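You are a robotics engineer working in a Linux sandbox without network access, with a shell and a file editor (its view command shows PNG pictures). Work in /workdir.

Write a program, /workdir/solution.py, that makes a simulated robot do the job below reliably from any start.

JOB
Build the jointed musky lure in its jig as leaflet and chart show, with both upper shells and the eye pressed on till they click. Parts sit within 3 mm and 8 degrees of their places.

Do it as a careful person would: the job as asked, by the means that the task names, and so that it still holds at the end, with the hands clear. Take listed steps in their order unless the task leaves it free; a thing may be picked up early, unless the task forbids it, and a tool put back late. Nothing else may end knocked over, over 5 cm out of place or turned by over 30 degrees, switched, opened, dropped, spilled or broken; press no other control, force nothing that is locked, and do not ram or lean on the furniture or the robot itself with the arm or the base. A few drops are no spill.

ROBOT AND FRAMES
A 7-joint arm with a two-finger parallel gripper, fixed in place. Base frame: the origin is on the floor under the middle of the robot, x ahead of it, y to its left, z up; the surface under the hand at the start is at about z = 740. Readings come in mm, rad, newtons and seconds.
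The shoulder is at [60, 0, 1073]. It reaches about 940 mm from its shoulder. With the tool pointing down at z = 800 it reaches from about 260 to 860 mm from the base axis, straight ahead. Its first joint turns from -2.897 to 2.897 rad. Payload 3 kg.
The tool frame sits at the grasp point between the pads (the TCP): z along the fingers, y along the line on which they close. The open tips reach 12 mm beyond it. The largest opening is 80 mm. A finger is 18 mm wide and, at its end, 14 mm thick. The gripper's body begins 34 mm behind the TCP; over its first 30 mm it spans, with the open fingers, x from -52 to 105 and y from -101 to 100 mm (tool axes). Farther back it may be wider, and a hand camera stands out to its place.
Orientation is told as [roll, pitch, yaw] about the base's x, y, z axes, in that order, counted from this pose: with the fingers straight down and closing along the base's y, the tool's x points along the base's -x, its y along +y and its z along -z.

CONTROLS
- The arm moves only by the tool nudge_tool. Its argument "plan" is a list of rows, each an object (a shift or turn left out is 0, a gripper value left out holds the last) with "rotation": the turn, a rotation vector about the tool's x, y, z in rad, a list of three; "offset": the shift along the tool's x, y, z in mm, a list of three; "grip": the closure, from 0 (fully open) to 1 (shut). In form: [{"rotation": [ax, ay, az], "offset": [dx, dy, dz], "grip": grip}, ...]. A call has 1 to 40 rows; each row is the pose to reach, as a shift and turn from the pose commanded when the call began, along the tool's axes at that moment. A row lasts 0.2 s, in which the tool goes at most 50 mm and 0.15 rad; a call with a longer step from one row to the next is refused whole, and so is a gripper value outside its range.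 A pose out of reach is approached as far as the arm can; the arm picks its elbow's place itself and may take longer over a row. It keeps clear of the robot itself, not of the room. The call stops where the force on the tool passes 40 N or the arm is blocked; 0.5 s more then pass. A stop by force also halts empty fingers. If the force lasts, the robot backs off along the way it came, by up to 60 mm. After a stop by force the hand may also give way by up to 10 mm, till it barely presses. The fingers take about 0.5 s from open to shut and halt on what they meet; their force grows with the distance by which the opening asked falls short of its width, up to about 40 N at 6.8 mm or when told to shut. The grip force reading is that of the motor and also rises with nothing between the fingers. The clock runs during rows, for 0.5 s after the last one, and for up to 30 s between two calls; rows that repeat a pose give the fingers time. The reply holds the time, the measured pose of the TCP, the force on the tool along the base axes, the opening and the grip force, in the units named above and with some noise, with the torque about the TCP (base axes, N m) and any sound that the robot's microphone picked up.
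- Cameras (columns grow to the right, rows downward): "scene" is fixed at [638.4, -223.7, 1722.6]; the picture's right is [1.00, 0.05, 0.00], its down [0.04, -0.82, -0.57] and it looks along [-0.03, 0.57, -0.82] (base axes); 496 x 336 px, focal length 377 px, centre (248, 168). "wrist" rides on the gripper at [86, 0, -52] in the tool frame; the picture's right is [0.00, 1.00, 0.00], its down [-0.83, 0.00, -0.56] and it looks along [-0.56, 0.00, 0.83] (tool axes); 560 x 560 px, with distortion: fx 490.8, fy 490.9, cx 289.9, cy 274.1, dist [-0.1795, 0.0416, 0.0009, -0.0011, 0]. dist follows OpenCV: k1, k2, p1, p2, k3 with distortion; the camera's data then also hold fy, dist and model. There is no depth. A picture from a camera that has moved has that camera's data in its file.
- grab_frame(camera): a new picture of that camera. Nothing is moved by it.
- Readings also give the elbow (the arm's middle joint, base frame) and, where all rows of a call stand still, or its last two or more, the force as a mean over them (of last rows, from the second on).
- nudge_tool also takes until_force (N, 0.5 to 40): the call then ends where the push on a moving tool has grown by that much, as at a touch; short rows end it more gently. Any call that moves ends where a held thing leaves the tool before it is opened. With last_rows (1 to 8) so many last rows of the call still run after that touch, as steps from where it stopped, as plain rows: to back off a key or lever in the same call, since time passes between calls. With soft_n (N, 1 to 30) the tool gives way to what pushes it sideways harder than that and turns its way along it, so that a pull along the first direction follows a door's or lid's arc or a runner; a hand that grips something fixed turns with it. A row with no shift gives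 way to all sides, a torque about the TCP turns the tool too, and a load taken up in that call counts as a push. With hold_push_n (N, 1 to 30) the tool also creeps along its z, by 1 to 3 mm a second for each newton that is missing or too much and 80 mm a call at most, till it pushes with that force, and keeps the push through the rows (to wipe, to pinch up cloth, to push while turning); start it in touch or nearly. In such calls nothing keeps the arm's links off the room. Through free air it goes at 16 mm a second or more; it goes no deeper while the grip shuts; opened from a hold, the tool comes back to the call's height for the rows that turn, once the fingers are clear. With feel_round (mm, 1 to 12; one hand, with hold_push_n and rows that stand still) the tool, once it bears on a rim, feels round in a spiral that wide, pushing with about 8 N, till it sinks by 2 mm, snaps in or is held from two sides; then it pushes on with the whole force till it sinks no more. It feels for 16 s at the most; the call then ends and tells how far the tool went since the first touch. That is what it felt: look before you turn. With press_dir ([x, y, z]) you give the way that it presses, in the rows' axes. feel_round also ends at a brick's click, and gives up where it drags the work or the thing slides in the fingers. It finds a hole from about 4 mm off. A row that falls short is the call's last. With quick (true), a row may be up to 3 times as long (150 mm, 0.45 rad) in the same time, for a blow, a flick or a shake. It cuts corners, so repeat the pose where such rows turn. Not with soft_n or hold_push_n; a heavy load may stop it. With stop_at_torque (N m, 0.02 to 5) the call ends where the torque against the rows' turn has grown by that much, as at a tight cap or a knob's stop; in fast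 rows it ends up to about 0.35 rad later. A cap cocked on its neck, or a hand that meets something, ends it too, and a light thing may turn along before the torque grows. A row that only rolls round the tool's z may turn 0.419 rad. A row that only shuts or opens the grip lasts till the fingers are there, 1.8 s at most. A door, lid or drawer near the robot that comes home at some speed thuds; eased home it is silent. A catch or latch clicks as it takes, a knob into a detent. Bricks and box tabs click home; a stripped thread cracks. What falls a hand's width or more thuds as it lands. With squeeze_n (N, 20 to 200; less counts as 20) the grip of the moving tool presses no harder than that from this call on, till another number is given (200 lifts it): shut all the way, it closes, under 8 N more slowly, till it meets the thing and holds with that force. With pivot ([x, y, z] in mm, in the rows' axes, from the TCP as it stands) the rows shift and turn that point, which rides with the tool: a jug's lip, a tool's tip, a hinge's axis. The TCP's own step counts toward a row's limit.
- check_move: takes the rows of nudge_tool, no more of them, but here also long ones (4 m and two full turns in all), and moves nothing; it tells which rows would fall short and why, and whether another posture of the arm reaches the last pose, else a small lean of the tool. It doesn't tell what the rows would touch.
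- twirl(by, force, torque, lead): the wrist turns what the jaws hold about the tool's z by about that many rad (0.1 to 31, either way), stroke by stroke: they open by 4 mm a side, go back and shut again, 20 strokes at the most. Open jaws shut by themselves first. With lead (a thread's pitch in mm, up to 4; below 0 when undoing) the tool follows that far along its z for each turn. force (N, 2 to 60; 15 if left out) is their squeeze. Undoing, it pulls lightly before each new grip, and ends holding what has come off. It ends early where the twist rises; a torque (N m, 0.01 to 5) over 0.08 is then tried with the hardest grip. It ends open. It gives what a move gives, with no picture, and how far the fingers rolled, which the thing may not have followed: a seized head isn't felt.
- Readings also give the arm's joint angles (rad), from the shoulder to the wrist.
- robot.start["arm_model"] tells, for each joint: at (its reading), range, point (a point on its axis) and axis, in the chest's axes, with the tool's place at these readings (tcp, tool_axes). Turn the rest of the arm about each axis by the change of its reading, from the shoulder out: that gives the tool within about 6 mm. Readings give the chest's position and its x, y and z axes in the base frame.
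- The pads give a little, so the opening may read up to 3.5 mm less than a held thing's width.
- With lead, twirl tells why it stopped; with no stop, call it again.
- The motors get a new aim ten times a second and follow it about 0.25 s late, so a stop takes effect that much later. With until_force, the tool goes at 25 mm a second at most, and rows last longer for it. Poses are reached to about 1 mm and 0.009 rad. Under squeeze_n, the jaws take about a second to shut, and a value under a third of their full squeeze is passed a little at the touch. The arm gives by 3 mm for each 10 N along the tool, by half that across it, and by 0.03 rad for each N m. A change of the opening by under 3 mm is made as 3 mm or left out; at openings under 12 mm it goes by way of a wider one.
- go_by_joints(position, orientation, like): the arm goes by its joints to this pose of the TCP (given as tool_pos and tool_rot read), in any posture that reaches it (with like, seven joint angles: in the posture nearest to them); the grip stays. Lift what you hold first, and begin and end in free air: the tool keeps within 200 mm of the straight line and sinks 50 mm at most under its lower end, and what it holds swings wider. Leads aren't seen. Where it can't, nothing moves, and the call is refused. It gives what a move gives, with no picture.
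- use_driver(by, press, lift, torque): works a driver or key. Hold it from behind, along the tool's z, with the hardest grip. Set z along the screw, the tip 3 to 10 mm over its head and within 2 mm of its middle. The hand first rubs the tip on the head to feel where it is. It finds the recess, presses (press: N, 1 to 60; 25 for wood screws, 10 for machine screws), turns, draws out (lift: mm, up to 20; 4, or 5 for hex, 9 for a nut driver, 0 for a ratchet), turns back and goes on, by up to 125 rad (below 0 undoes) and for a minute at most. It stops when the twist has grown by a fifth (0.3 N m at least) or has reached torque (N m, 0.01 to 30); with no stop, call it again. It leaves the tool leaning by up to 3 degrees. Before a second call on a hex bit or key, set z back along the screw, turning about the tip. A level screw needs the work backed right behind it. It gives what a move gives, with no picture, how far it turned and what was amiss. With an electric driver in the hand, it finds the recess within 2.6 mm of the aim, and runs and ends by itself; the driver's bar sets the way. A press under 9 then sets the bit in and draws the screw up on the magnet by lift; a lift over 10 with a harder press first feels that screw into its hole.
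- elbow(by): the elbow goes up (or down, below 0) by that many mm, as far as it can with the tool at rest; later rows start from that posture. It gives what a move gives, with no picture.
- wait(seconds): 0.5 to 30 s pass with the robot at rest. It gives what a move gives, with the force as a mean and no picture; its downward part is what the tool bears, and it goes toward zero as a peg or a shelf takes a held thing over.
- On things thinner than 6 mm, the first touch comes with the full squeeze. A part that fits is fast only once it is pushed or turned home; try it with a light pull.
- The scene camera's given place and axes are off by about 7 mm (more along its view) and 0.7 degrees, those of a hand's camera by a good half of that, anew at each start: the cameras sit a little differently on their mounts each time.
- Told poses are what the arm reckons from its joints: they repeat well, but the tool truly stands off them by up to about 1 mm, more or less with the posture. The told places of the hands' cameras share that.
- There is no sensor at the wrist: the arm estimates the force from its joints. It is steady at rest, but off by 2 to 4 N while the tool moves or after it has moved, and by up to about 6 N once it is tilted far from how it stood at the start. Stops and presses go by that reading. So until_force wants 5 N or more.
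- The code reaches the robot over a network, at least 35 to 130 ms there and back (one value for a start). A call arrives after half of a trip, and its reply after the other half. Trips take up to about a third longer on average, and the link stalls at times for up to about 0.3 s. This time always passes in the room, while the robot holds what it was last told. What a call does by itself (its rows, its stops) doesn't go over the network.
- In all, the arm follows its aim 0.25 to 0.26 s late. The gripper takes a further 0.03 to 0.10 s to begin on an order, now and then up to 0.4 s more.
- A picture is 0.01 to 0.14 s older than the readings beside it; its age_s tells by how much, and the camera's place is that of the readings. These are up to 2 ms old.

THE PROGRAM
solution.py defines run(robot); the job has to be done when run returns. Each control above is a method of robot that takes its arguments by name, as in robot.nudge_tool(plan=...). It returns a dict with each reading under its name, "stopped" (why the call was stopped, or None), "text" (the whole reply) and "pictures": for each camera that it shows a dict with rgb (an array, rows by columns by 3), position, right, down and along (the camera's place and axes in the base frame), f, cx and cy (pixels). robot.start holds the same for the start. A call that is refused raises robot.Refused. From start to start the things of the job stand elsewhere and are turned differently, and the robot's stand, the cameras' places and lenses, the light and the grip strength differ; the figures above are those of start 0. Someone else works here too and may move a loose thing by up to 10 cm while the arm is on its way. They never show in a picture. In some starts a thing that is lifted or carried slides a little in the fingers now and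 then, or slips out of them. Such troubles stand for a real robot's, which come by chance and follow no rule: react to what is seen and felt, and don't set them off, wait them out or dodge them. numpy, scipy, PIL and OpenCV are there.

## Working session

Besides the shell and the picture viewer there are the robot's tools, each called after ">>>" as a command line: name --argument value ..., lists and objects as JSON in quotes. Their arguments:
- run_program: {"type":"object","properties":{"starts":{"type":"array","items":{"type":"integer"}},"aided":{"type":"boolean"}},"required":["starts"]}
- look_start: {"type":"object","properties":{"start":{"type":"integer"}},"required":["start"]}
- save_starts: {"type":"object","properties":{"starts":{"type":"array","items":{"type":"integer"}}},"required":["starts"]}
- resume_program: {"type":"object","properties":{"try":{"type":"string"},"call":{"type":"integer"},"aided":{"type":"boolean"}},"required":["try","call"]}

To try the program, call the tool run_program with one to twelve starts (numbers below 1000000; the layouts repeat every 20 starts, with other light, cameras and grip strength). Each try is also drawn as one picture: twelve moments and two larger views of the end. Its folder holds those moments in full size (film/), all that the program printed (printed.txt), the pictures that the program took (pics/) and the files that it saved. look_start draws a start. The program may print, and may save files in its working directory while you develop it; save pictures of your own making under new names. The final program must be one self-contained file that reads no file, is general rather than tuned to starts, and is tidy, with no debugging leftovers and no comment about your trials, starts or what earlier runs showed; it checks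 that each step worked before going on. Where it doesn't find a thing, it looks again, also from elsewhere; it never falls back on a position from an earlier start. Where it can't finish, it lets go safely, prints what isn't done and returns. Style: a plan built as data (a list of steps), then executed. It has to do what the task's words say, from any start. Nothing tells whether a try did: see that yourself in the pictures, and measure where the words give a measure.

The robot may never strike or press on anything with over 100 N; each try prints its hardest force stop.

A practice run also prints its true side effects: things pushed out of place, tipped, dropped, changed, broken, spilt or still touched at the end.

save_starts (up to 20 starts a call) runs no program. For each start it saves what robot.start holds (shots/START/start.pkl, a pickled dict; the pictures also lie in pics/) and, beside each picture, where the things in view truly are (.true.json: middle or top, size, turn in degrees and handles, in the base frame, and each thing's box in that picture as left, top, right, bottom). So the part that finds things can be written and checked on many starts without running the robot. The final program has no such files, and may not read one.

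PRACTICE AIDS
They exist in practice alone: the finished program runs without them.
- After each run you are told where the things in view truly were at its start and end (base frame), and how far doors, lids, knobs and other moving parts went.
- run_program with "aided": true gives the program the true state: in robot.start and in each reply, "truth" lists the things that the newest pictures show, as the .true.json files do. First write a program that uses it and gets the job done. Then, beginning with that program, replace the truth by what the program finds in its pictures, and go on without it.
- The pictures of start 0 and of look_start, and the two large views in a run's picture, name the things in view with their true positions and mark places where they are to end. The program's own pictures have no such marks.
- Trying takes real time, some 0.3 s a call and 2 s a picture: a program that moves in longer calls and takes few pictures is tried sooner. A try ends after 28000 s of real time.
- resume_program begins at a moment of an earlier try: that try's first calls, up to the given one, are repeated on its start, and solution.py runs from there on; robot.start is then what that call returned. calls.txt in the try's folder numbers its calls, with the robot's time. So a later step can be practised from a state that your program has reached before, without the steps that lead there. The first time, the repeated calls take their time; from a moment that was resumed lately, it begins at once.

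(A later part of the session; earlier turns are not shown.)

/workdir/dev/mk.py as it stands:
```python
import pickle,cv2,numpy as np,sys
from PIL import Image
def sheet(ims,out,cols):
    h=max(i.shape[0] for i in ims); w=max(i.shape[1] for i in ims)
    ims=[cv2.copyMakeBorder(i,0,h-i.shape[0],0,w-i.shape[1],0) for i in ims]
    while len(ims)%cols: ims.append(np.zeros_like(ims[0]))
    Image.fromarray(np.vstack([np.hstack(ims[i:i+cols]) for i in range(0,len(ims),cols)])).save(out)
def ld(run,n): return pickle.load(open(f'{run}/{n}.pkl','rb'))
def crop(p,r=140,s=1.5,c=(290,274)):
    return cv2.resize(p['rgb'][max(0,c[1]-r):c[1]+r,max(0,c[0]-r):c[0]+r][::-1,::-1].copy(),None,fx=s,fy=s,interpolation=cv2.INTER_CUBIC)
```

>>> run_program --starts '[15]' --aided true

```text
start 15: the program ran to its end; ended at 332 s after 320 calls; force stops 0; side effects: none; picture: runs/009_start15/film.png
truly, at the start (base frame, mm): lower head shell middle [353.0, 372.0, 749.0], turned -23.0 degrees; lower tail shell middle [249.0, 699.0, 749.0], turned 30.0 degrees; wire hanger middle [618.0, 481.0, 748.0], turned -83.0 degrees; wire hanger middle [328.0, 618.0, 748.0], turned 171.0 degrees; wire hanger middle [224.0, 519.0, 748.0], turned -67.0 degrees; joint link middle [489.0, 649.0, 748.0], turned 47.0 degrees; large ballast slug middle [512.0, 233.0, 748.0], turned 75.0 degrees; small ballast slug middle [710.0, 352.0, 748.0], turned -139.0 degrees; rattle chamber middle [486.0, 313.0, 748.0], turned 126.0 degrees; diving lip middle [679.0, 442.0, 763.0], turned -71.0 degrees; upper head shell middle [592.0, 118.0, 751.0], turned -135.0 degrees; upper tail shell middle [776.0, 183.0, 749.0], turned 35.0 degrees; glass eye middle [713.0, 248.0, 745.0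], turned -175.0 degrees
truly, at the end (base frame, mm): lower head shell middle [568.0, 387.0, 761.0], turned -45.0 degrees; wire hanger middle [563.0, 360.0, 769.0], turned -135.0 degrees; diving lip middle [578.0, 331.0, 770.0], turned -44.0 degrees; upper head shell middle [568.0, 387.0, 781.0], turned -45.0 degrees; upper tail shell middle [461.0, 493.0, 779.0], turned -44.0 degrees; slotted block middle [674.0, 440.0, 747.0], turned -71.0 degrees; lure chart middle [938.0, 459.0, 873.0], turned -56.0 degrees
```

```bash
cd /workdir; grep -E "^(==|in |moved|shut|touch|[a-z ]+ \[\()" runs/009_start15/log.txt | sed -E 's/stop stopped in row [0-9]+: the force on the tool/STOP/; s/ t [0-9.]+ / /' | cut -c1-230; grep -E "^press" runs/009_start15/log.txt | sed -E 's/pos.*err/err/' | cut -c1-230
```

```text
== lower tail shell [210.     135.1317]
moved {'name': 'lower tail shell', 'centre': [214.0, 660.0, 749.0], 'size': [110.0, 41.0, 18.0], 'yaw': 24.0, 'tilt': 0, 'foot_top_z': [740.0, 758.0]}
== lower tail shell [204.     135.1317]
moved {'name': 'lower tail shell', 'centre': [187.0, 632.0, 749.0], 'size': [110.0, 41.0, 18.0], 'yaw': 20.0, 'tilt': 0, 'foot_top_z': [740.0, 758.0]}
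== lower tail shell [200.     135.1317]
shut stop  pos [195.2, 635.1, 756.1] err [0.7 0.4 0.1] F [-0.1, 0.6, -0.2] w 38.0 38.9 ['mean force: [-0.2, 0.65, -0.26]'] ['mean force', "joints allow a turn about the tool's z of"]
in -0.1 stop  pos [467.4, 487.3, 767.9] err [0.6 0.5 2.9] F [-3.1, -1.7, 6.2] w 38.0 38.5 [] ["joints allow a turn about the tool's z of"]
lower tail shell [([461.0, 494.0, 761.0], -44.0, 0, [752.0, 770.0])] [461.1 492.4 752. ]
== lower head shell [157.     135.1317]
shut stop  pos [331.4, 382.0, 755.6] err [ 0.5  0.6 -0.4] F [-0.6, 0.3, -1.6] w 53.1 38.9 ['mean force: [-0.64, 0.13, -1.56]'] ['mean force', "joints allow a turn about the tool's z of"]
in -0.8 stop  pos [551.1, 403.7, 767.2] err [-0.1  0.9  2.2] F [-2.7, 2.6, 4.3] w 53.1 39.0 [] ["joints allow a turn about the tool's z of"]
lower head shell [([568.0, 387.0, 761.0], -45.0, 0, [752.0, 770.0])] [568.2 385.9 752. ]
== joint link [137.      45.1317]
shut stop  pos [489.2, 649.6, 762.5] err [0.2 0.6 0.5] F [-0.5, 1.2, -0.2] w 48.2 38.6 ['mean force: [-0.65, 1.11, -0.19]'] ['mean force', "joints allow a turn about the tool's z of"]
in 1.1 STOP  pos [503.3, 452.5, 784.1] err [0. 0. 0.] F [-0.6, 0.2, -0.2] w 47.9 39.0 [] ["joints allow a turn about the tool's z of", 'stopped in row 9']
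joint link [([502.0, 453.0, 769.0], -44.0, 0, [761.0, 777.0])] [502.2 451.5 761. ]
== rattle chamber [ 36.3063 135.1317]
shut stop  pos [485.2, 312.4, 761.8] err [-0.8 -0.6 -0.2] F [-1.3, 1.6, 0.2] w 15.2 38.8 ['mean force: [-1.21, 1.59, 0.21]'] ['mean force', "joints allow a turn about the tool's z of"]
in 0.0 stop  pos [539.2, 421.0, 783.0] err [-0.6 -0.2  3. ] F [-2.8, 1.0, 6.3] w 14.9 39.4 [] ["joints allow a turn about the tool's z of"]
rattle chamber [([538.0, 423.0, 769.0], -135.0, 0, [761.0, 777.0])] [539.8 421.2 761. ]
== small ballast slug [ 28.4372 135.1317]
shut stop  pos [709.5, 350.6, 761.4] err [-0.5 -1.4 -0.6] F [-0.4, 1.3, -0.2] w 13.5 38.9 ['mean force: [-0.38, 1.17, -0.25]'] ['mean force', "joints allow a turn about the tool's z of"]
in -0.4 stop  pos [468.7, 480.5, 782.6] err [-0.2  0.1  2.6] F [-0.6, -0.5, 5.8] w 13.5 38.9 [] ["joints allow a turn about the tool's z of"]
small ballast slug [([467.0, 482.0, 769.0], -33.0, 0, [761.0, 777.0])] [468.9 480.4 761. ]
== large ballast slug [ 27.2705 135.1317]
shut stop  pos [510.4, 232.1, 761.4] err [-1.6 -0.9 -0.6] F [-0.4, 0.6, -0.5] w 18.2 39.5 ['mean force: [-0.34, 0.67, -0.59]'] ['mean force', "joints allow a turn about the tool's z of"]
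in -0.4 STOP  pos [552.9, 390.1, 782.6] err [0. 0. 0.] F [-1.2, -0.1, 0.8] w 18.2 39.1 [] ["joints allow a turn about the tool's z of", 'stopped in row 9']
large ballast slug [([552.0, 392.0, 769.0], -176.0, 0, [761.0, 777.0])] [553.3 390.8 761. ]
== wire hanger [ 97.     -44.8683]
shut stop  pos [616.5, 493.2, 761.8] err [-0.  -0.  -0.2] F [-0.2, 0.2, 0.4] w 10.6 39.1 ['mean force: [-0.31, 0.11, 0.24]'] ['mean force', "joints allow a turn about the tool's z of"]
in 0.8 STOP  pos [435.6, 518.4, 783.8] err [0. 0. 0.] F [0.1, 0.7, 0.7] w 10.6 38.6 [] ["joints allow a turn about the tool's z of", 'stopped in row 9']
wire hanger [([426.0, 528.0, 769.0], 135.0, 0, [761.0, 777.0])] [426.9 526.5 761. ]
== wire hanger [ 81.     135.1317]
shut stop  pos [340.7, 615.8, 761.5] err [ 0.6 -0.3 -0.5] F [-0.6, -0.3, -0.1] w 10.6 39.0 ['mean force: [-0.56, -0.37, -0.42]'] ['mean force', "joints allow a turn about the tool's z of"]
in -0.3 STOP  pos [450.3, 495.8, 782.7] err [0. 0. 0.] F [-0.6, 0.5, 1.4] w 10.2 38.8 [] ["joints allow a turn about the tool's z of", 'stopped in row 9']
wire hanger [([426.0, 526.0, 769.0], 137.0, 0, [761.0, 777.0]), ([441.0, 488.0, 769.0], -135.0, 0, [761.0, 778.0]), ([224.0, 519.0, 748.0], -67.0, 0, [740.0, 756.0]), ([402.0, 750.0, 748.0], 25.0, 0, [740.0, 756.0])] [441.1 487.9 
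== wire hanger [203.     135.1317]
shut stop  pos [218.3, 530.6, 762.2] err [-0.9  0.3  0.2] F [-0.3, 1.0, -1.1] w 10.2 38.9 ['mean force: [-0.32, 0.98, -1.1]'] ['mean force', "joints allow a turn about the tool's z of"]
in 0.6 STOP  pos [571.1, 366.7, 783.6] err [0. 0. 0.] F [-0.2, 0.8, -0.3] w 10.2 39.6 [] ["joints allow a turn about the tool's z of", 'stopped in row 9']
wire hanger [([426.0, 526.0, 769.0], 137.0, 0, [761.0, 777.0]), ([441.0, 488.0, 769.0], -135.0, 0, [761.0, 778.0]), ([563.0, 358.0, 769.0], -134.0, 0, [761.0, 777.0])] [563.1 358.1 761. ]
== wire hanger [205.     135.1317]
shut stop  pos [390.0, 735.2, 823.2] err [-0.7 -1.7  0.7] F [-1.2, 0.6, 0.8] w 0.0 28.9 [] ["joints allow a turn about the tool's z of"]
in -0.6 stop  pos [617.1, 335.7, 782.4] err [-0.7 -0.8  2.4] F [0.0, 1.6, 0.4] w 0.0 29.4 [] ["joints allow a turn about the tool's z of"]
wire hanger [([426.0, 526.0, 769.0], 137.0, 0, [761.0, 777.0]), ([563.0, 358.0, 769.0], -134.0, 0, [761.0, 777.0])] [626.5 327.8 761. ]
== diving lip [19.     45.1317]
shut stop  pos [672.1, 439.4, 783.7] err [-0.3 -0.3  2.7] F [0.3, 0.3, -0.5] w 3.0 38.7 ['mean force: [-0.11, 0.31, -0.77]'] ['mean force', "joints allow a turn about the tool's z of"]
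in 2.9 stop  pos [573.3, 324.7, 790.9] err [ 0.4 -0.   5.9] F [-1.8, 1.2, 5.5] w 3.0 39.2 [] ["joints allow a turn about the tool's z of"]
diving lip [([578.0, 331.0, 770.0], -45.0, 0, [752.0, 788.0])] [577.8 329.7 752. ]
== upper tail shell [ 35.     -44.8683]
shut stop  pos [782.1, 186.9, 756.8] err [-0.5 -0.7  2.8] F [-0.4, -0.2, 0.2] w 37.3 38.9 ['mean force: [-0.36, -0.25, 0.11]'] ['mean force', "joints allow a turn about the tool's z of"]
in 5.7 STOP  pos [466.9, 487.3, 789.7] err [0. 0. 0.] F [-0.3, 1.3, 0.9] w 37.3 39.6 [] ["joints allow a turn about the tool's z of", 'stopped in row 9']
upper tail shell [([461.0, 493.0, 780.0], -44.0, 0, [771.0, 789.0])] [461.1 492.4 770. ]
touch 1.4 STOP  pos [466.6, 486.6, 801.4] err [0. 0. 0.] F [1.3, 1.3, -0.3] w 0.0 30.4 [] ["joints allow a turn about the tool's z of", 'stopped in row 8']
upper tail shell [([461.0, 493.0, 779.0], -44.0, 0, [770.0, 788.0])] [461.1 492.4 770. ]
== upper head shell [ 45.     135.1317]
shut stop  pos [597.7, 124.4, 754.9] err [0.  0.7 0.9] F [-0.5, 0.9, -1.2] w 52.8 39.1 ['mean force: [-0.66, 0.58, -0.37]'] ['mean force', "joints allow a turn about the tool's z of"]
in 5.5 STOP  pos [562.6, 392.5, 789.5] err [0. 0. 0.] F [0.4, 0.9, -0.5] w 53.1 39.5 [] ["joints allow a turn about the tool's z of", 'stopped in row 9']
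upper head shell [([568.0, 387.0, 782.0], -45.0, 0, [771.0, 793.0])] [568.2 385.9 770. ]
touch 1.0 STOP  pos [562.4, 391.6, 801.0] err [0. 0. 0.] F [-0.6, 1.5, -0.5] w 0.0 29.2 [] ["joints allow a turn about the tool's z of", 'stopped in row 8']
upper head shell [([569.0, 387.0, 781.0], -45.0, 0, [770.0, 792.0])] [568.2 385.9 770. ]
== glass eye [ 20.7961 135.1317]
shut stop  pos [712.8, 248.8, 756.4] err [-0.2  0.8  1.4] F [-1.3, 0.8, 1.5] w 13.2 38.8 ['mean force: [-1.2, 0.68, 1.5]'] ['mean force', "joints allow a turn about the tool's z of"]
in 6.2 STOP  pos [610.8, 350.2, 808.2] err [0. 0. 0.] F [-0.5, 0.4, 1.1] w 13.2 39.1 [] ["joints allow a turn about the tool's z of", 'stopped in row 8']
glass eye [([806.0, 470.0, 748.0], 43.0, 82, [737.0, 758.0])] [611.  348.8 787. ]
touch -3.5 stop  pos [611.3, 348.4, 806.5] err [ 0.3 -0.4 -0.5] F [-0.4, 1.2, -0.9] w 0.0 28.0 [] ["joints allow a turn about the tool's z of"]
glass eye [([806.0, 470.0, 748.0], 43.0, 82, [737.0, 758.0])] [611.  348.8 787. ]
press 1.3 t 251.7 stop  err [0.1 0.1 1.1] F [1.3, 1.5, 0.9] w 0.0 30.2 [] ["joints allow a turn about the tool's z of"]
press 1.2 t 252.5 stop  err [0.2 0.3 2.2] F [0.8, 1.6, 3.8] w 0.0 30.5 [] ["joints allow a turn about the tool's z of"]
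press 1.0 t 253.2 stop  err [0.  0.3 3.2] F [1.7, 1.3, 5.7] w 0.0 29.9 [] ["joints allow a turn about the tool's z of"]
press 0.9 t 254.0 stop  err [0.4 0.1 4.3] F [1.3, 1.6, 9.9] w 0.0 29.7 [] ["joints allow a turn about the tool's z of"]
press 0.6 t 254.8 stop  err [0.3 0.  5.2] F [0.9, 1.9, 10.2] w 0.0 30.5 [] ["joints allow a turn about the tool's z of"]
press 0.1 t 255.6 stop  err [0.1 0.5 5.9] F [-0.1, 2.2, 11.5] w 0.0 30.6 ['heard: snap'] ["joints allow a turn about the tool's z of", 'heard']
press 0.0 t 256.3 stop  err [0.3 0.8 7. ] F [-0.5, 1.4, 14.3] w 0.0 30.0 [] ["joints allow a turn about the tool's z of"]
press 0.0 t 257.1 stop  err [0. 0. 0.] F [-0.1, 1.0, 16.8] w 0.0 30.5 [] ["joints allow a turn about the tool's z of"]
press -0.3 t 257.9 stop  err [0.2 0.3 0.9] F [-1.3, 1.3, 18.5] w 0.0 30.1 [] ["joints allow a turn about the tool's z of"]
press -0.4 t 258.6 stop  err [0.4 0.5 2. ] F [-2.0, 1.0, 21.3] w 0.0 30.6 [] ["joints allow a turn about the tool's z of"]
press -0.4 t 259.4 stop  err [0.5 0.7 3.2] F [-2.9, 1.3, 24.8] w 0.0 30.1 [] ["joints allow a turn about the tool's z of"]
press -0.4 t 260.1 stop  err [0.4 0.6 4.4] F [-2.0, 2.4, 26.6] w 0.0 30.1 [] ["joints allow a turn about the tool's z of"]
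press -0.5 t 260.9 stop  err [0.5 0.6 5.5] F [-2.1, 2.4, 28.3] w 0.0 30.3 [] ["joints allow a turn about the tool's z of"]
press -0.5 t 261.7 stop  err [0.6 0.7 6.7] F [-2.8, 2.2, 30.8] w 0.0 30.7 [] ["joints allow a turn about the tool's z of"]
press 1.0 t 285.7 stop  err [0.1 0.  1.2] F [-0.4, 1.8, 1.4] w 0.0 29.6 [] ["joints allow a turn about the tool's z of"]
press 0.9 t 286.5 stop  err [0.3 0.1 2.3] F [-0.6, 1.5, 3.6] w 0.0 29.2 [] ["joints allow a turn about the tool's z of"]
press 0.8 t 287.2 stop  err [0.5 0.2 3.4] F [-1.4, 0.7, 7.7] w 0.0 29.5 [] ["joints allow a turn about the tool's z of"]
press 0.8 t 288.0 stop  err [0.4 0.1 4.6] F [-0.3, 2.0, 9.3] w 0.0 29.4 [] ["joints allow a turn about the tool's z of"]
press 0.7 t 288.8 stop  err [0.5 0.2 5.7] F [-0.5, 0.7, 11.3] w 0.0 29.6 [] ["joints allow a turn about the tool's z of"]
press 0.7 t 289.5 stop  err [0.6 0.2 6.9] F [-1.6, 1.6, 13.0] w 0.0 29.4 [] ["joints allow a turn about the tool's z of"]
press 0.6 t 290.3 stop  err [0. 0. 0.] F [-1.8, -0.1, 15.5] w 0.0 29.1 [] ["joints allow a turn about the tool's z of"]
press 0.6 t 291.1 stop  err [0.1 0.  1.2] F [-3.0, 0.8, 17.3] w 0.0 29.8 [] ["joints allow a turn about the tool's z of"]
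press 0.5 t 291.8 stop  err [0.2 0.  2.3] F [-3.5, 0.4, 19.2] w 0.0 29.7 [] ["joints allow a turn about the tool's z of"]
press -0.5 t 292.6 stop  err [-0.2 -0.3  2.5] F [-4.6, -0.5, 23.3] w 0.0 29.3 ['heard: snap'] ["joints allow a turn about the tool's z of", 'heard']
press -0.5 t 293.3 stop  err [-0.2 -0.3  3.7] F [-5.3, -1.0, 24.9] w 0.0 29.1 [] ["joints allow a turn about the tool's z of"]
press -0.6 t 294.1 stop  err [-0.1 -0.3  4.8] F [-5.9, -1.5, 27.2] w 0.0 29.9 [] ["joints allow a turn about the tool's z of"]
press -0.6 t 294.9 stop  err [-0.1 -0.3  6. ] F [-6.8, -2.1, 29.3] w 0.0 29.1 [] ["joints allow a turn about the tool's z of"]
press -0.6 t 295.6 stop  err [-0.1 -0.2  7.2] F [-7.6, -2.6, 31.3] w 0.0 30.3 [] ["joints allow a turn about the tool's z of"]
press -4.5 t 321.1 stop  err [ 0.3 -0.3 -0.3] F [1.0, 0.9, -0.1] w 0.0 28.7 [] ["joints allow a turn about the tool's z of"]
press -5.3 t 321.8 stop  err [ 0.2 -0.4  0.1] F [0.9, 1.3, 0.0] w 0.0 28.7 [] ["joints allow a turn about the tool's z of"]
press -6.1 t 322.6 stop  err [ 0.3 -0.3  0.5] F [0.0, 2.0, 1.4] w 0.0 28.2 [] ["joints allow a turn about the tool's z of"]
press -6.2 t 323.4 stop  err [ 0.4 -0.3  1.6] F [-0.7, 1.6, 3.9] w 0.0 28.8 [] ["joints allow a turn about the tool's z of"]
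press -6.2 t 324.1 stop  err [ 0.5 -0.2  2.8] F [-1.6, 1.1, 6.2] w 0.0 28.1 [] ["joints allow a turn about the tool's z of"]
press -6.2 t 324.9 stop  err [ 0.5 -0.2  4. ] F [-2.3, 0.6, 8.2] w 0.0 28.4 [] ["joints allow a turn about the tool's z of"]
press -6.2 t 325.7 stop  err [ 0.6 -0.1  5.2] F [-3.0, 0.2, 10.4] w 0.0 28.2 [] ["joints allow a turn about the tool's z of"]
press -6.3 t 326.4 stop  err [ 0.5 -0.1  6.3] F [-1.6, 0.3, 11.4] w 0.0 28.1 [] ["joints allow a turn about the tool's z of"]
press -6.3 t 327.2 stop  err [ 0.6 -0.   7.5] F [-2.9, -0.6, 15.2] w 0.0 28.3 [] ["joints allow a turn about the tool's z of"]
press -6.3 t 328.0 stop  err [0. 0. 0.] F [-3.6, -1.1, 17.2] w 0.0 28.6 [] ["joints allow a turn about the tool's z of"]
press -6.4 t 328.7 stop  err [0.  0.1 1.1] F [-4.2, -1.4, 19.4] w 0.0 28.4 [] ["joints allow a turn about the tool's z of"]
press -6.4 t 329.5 stop  err [0.  0.1 2.3] F [-5.0, -2.0, 21.2] w 0.0 28.3 [] ["joints allow a turn about the tool's z of"]
press -6.4 t 330.2 stop  err [0.1 0.2 3.5] F [-5.7, -2.4, 23.2] w 0.0 28.6 [] ["joints allow a turn about the tool's z of"]
press -6.3 t 331.0 stop  err [0.5 0.3 4.8] F [-7.4, -1.7, 27.0] w 0.0 28.4 [] ["joints allow a turn about the tool's z of"]
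```

View /workdir/runs/009_start15/film.png

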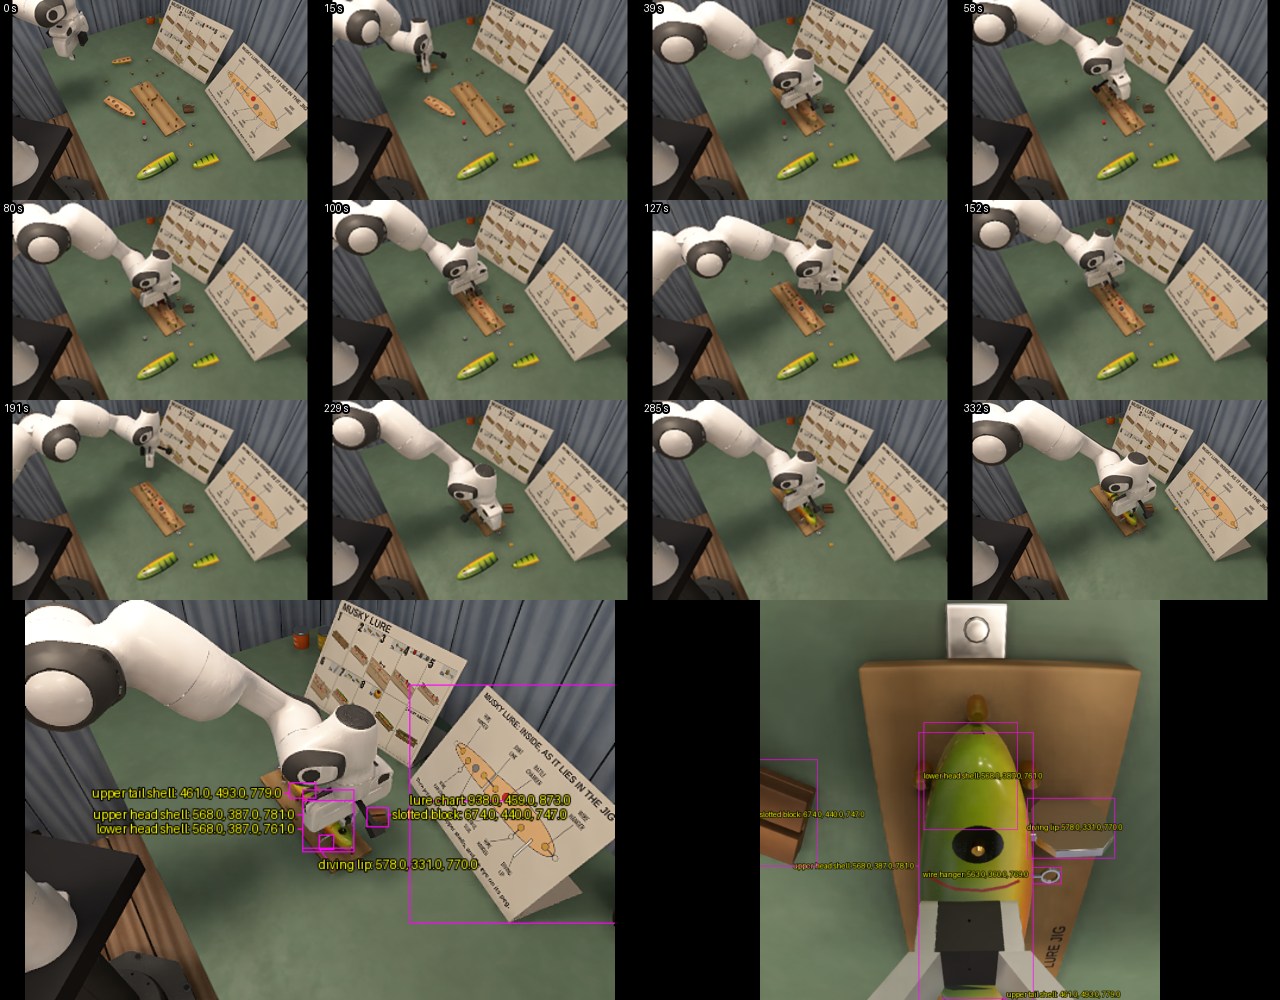

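```bash
cd /workdir
grep -A3 "^== wire hanger \[205" runs/009_start15/log.txt | cut -c1-200; ls -l --time-style=full-iso runs/006_start*/scan0.pkl runs/006_start*/scan6.pkl runs/009_start15/s1_*.pkl runs/009_start15/s{0_look,13_pressed}.pkl runs/009_start15/{film.png,solution.py} | awk '{print $7,$9}' | cut -c1-12,19-; rm -f dev/a.png; python -c "
import sys; sys.path.insert(0,'dev')
from mk import *
r='runs/009_start15'
sheet([ld(r,n)['rgb'][::-1,::-1][:330,70:470].copy() for n in 's13_shut s13_hover s13_near s13_in s10_shut s10_hover s10_in s10_done s7_shut s7_hover s7_in s7_done s2_shut s2_hover s2_in s2_done'.split()],'dev/a.png',4)"
```

```text
== wire hanger [205.     135.1317]
above t 180.0 stop  pos [394.8, 734.5, 880.5] err [0. 0. 0.] F [-1.1, 0.7, 0.2] w 30.4 0.1 ['out of reach, approached as far as the arm can: row 13 (row 13: the arm is stretched; short by 11.0 mm and 
down t 182.8 stop  pos [390.7, 736.9, 822.5] err [0. 0. 0.] F [-0.8, 0.0, 0.0] w 30.4 0.1 ['out of reach, approached as far as the arm can: row 6 (row 6: the arm is stretched; short by 6.0 mm and 0.0 
shut t 184.3 stop  pos [390.0, 735.2, 823.2] err [-0.7 -1.7  0.7] F [-1.2, 0.6, 0.8] w 0.0 28.9 [] ["joints allow a turn about the tool's z of"]
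23:03:07.232 runs/006_start0/scan0.pkl
23:03:25.350 runs/006_start0/scan6.pkl
23:02:08.052 runs/006_start1/scan0.pkl
23:02:31.778 runs/006_start1/scan6.pkl
23:02:10.650 runs/006_start2/scan0.pkl
23:02:34.432 runs/006_start2/scan6.pkl
23:02:38.643 runs/006_start3/scan0.pkl
23:03:01.105 runs/006_start3/scan6.pkl
23:02:39.820 runs/006_start4/scan0.pkl
23:03:02.070 runs/006_start4/scan6.pkl
23:02:36.494 runs/006_start5/scan0.pkl
23:03:00.818 runs/006_start5/scan6.pkl
23:02:37.479 runs/006_start6/scan0.pkl
23:03:00.164 runs/006_start6/scan6.pkl
23:02:05.419 runs/006_start7/scan0.pkl
23:02:29.766 runs/006_start7/scan6.pkl
23:03:08.257 runs/006_start8/scan0.pkl
23:03:26.103 runs/006_start8/scan6.pkl
23:02:05.830 runs/006_start9/scan0.pkl
23:02:28.624 runs/006_start9/scan6.pkl
00:00:00.000 runs/009_start15/film.png
23:17:54.402 runs/009_start15/s0_look.pkl
23:33:22.172 runs/009_start15/s13_pressed.pkl
23:19:39.191 runs/009_start15/s1_done.pkl
23:19:15.928 runs/009_start15/s1_hover.pkl
23:19:32.113 runs/009_start15/s1_in.pkl
23:19:00.549 runs/009_start15/s1_lift.pkl
23:18:44.781 runs/009_start15/s1_look.pkl
23:19:21.825 runs/009_start15/s1_near.pkl
23:18:49.344 runs/009_start15/s1_open.pkl
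23:18:55.424 runs/009_start15/s1_shut.pkl
23:17:29.639 runs/009_start15/solution.py
```

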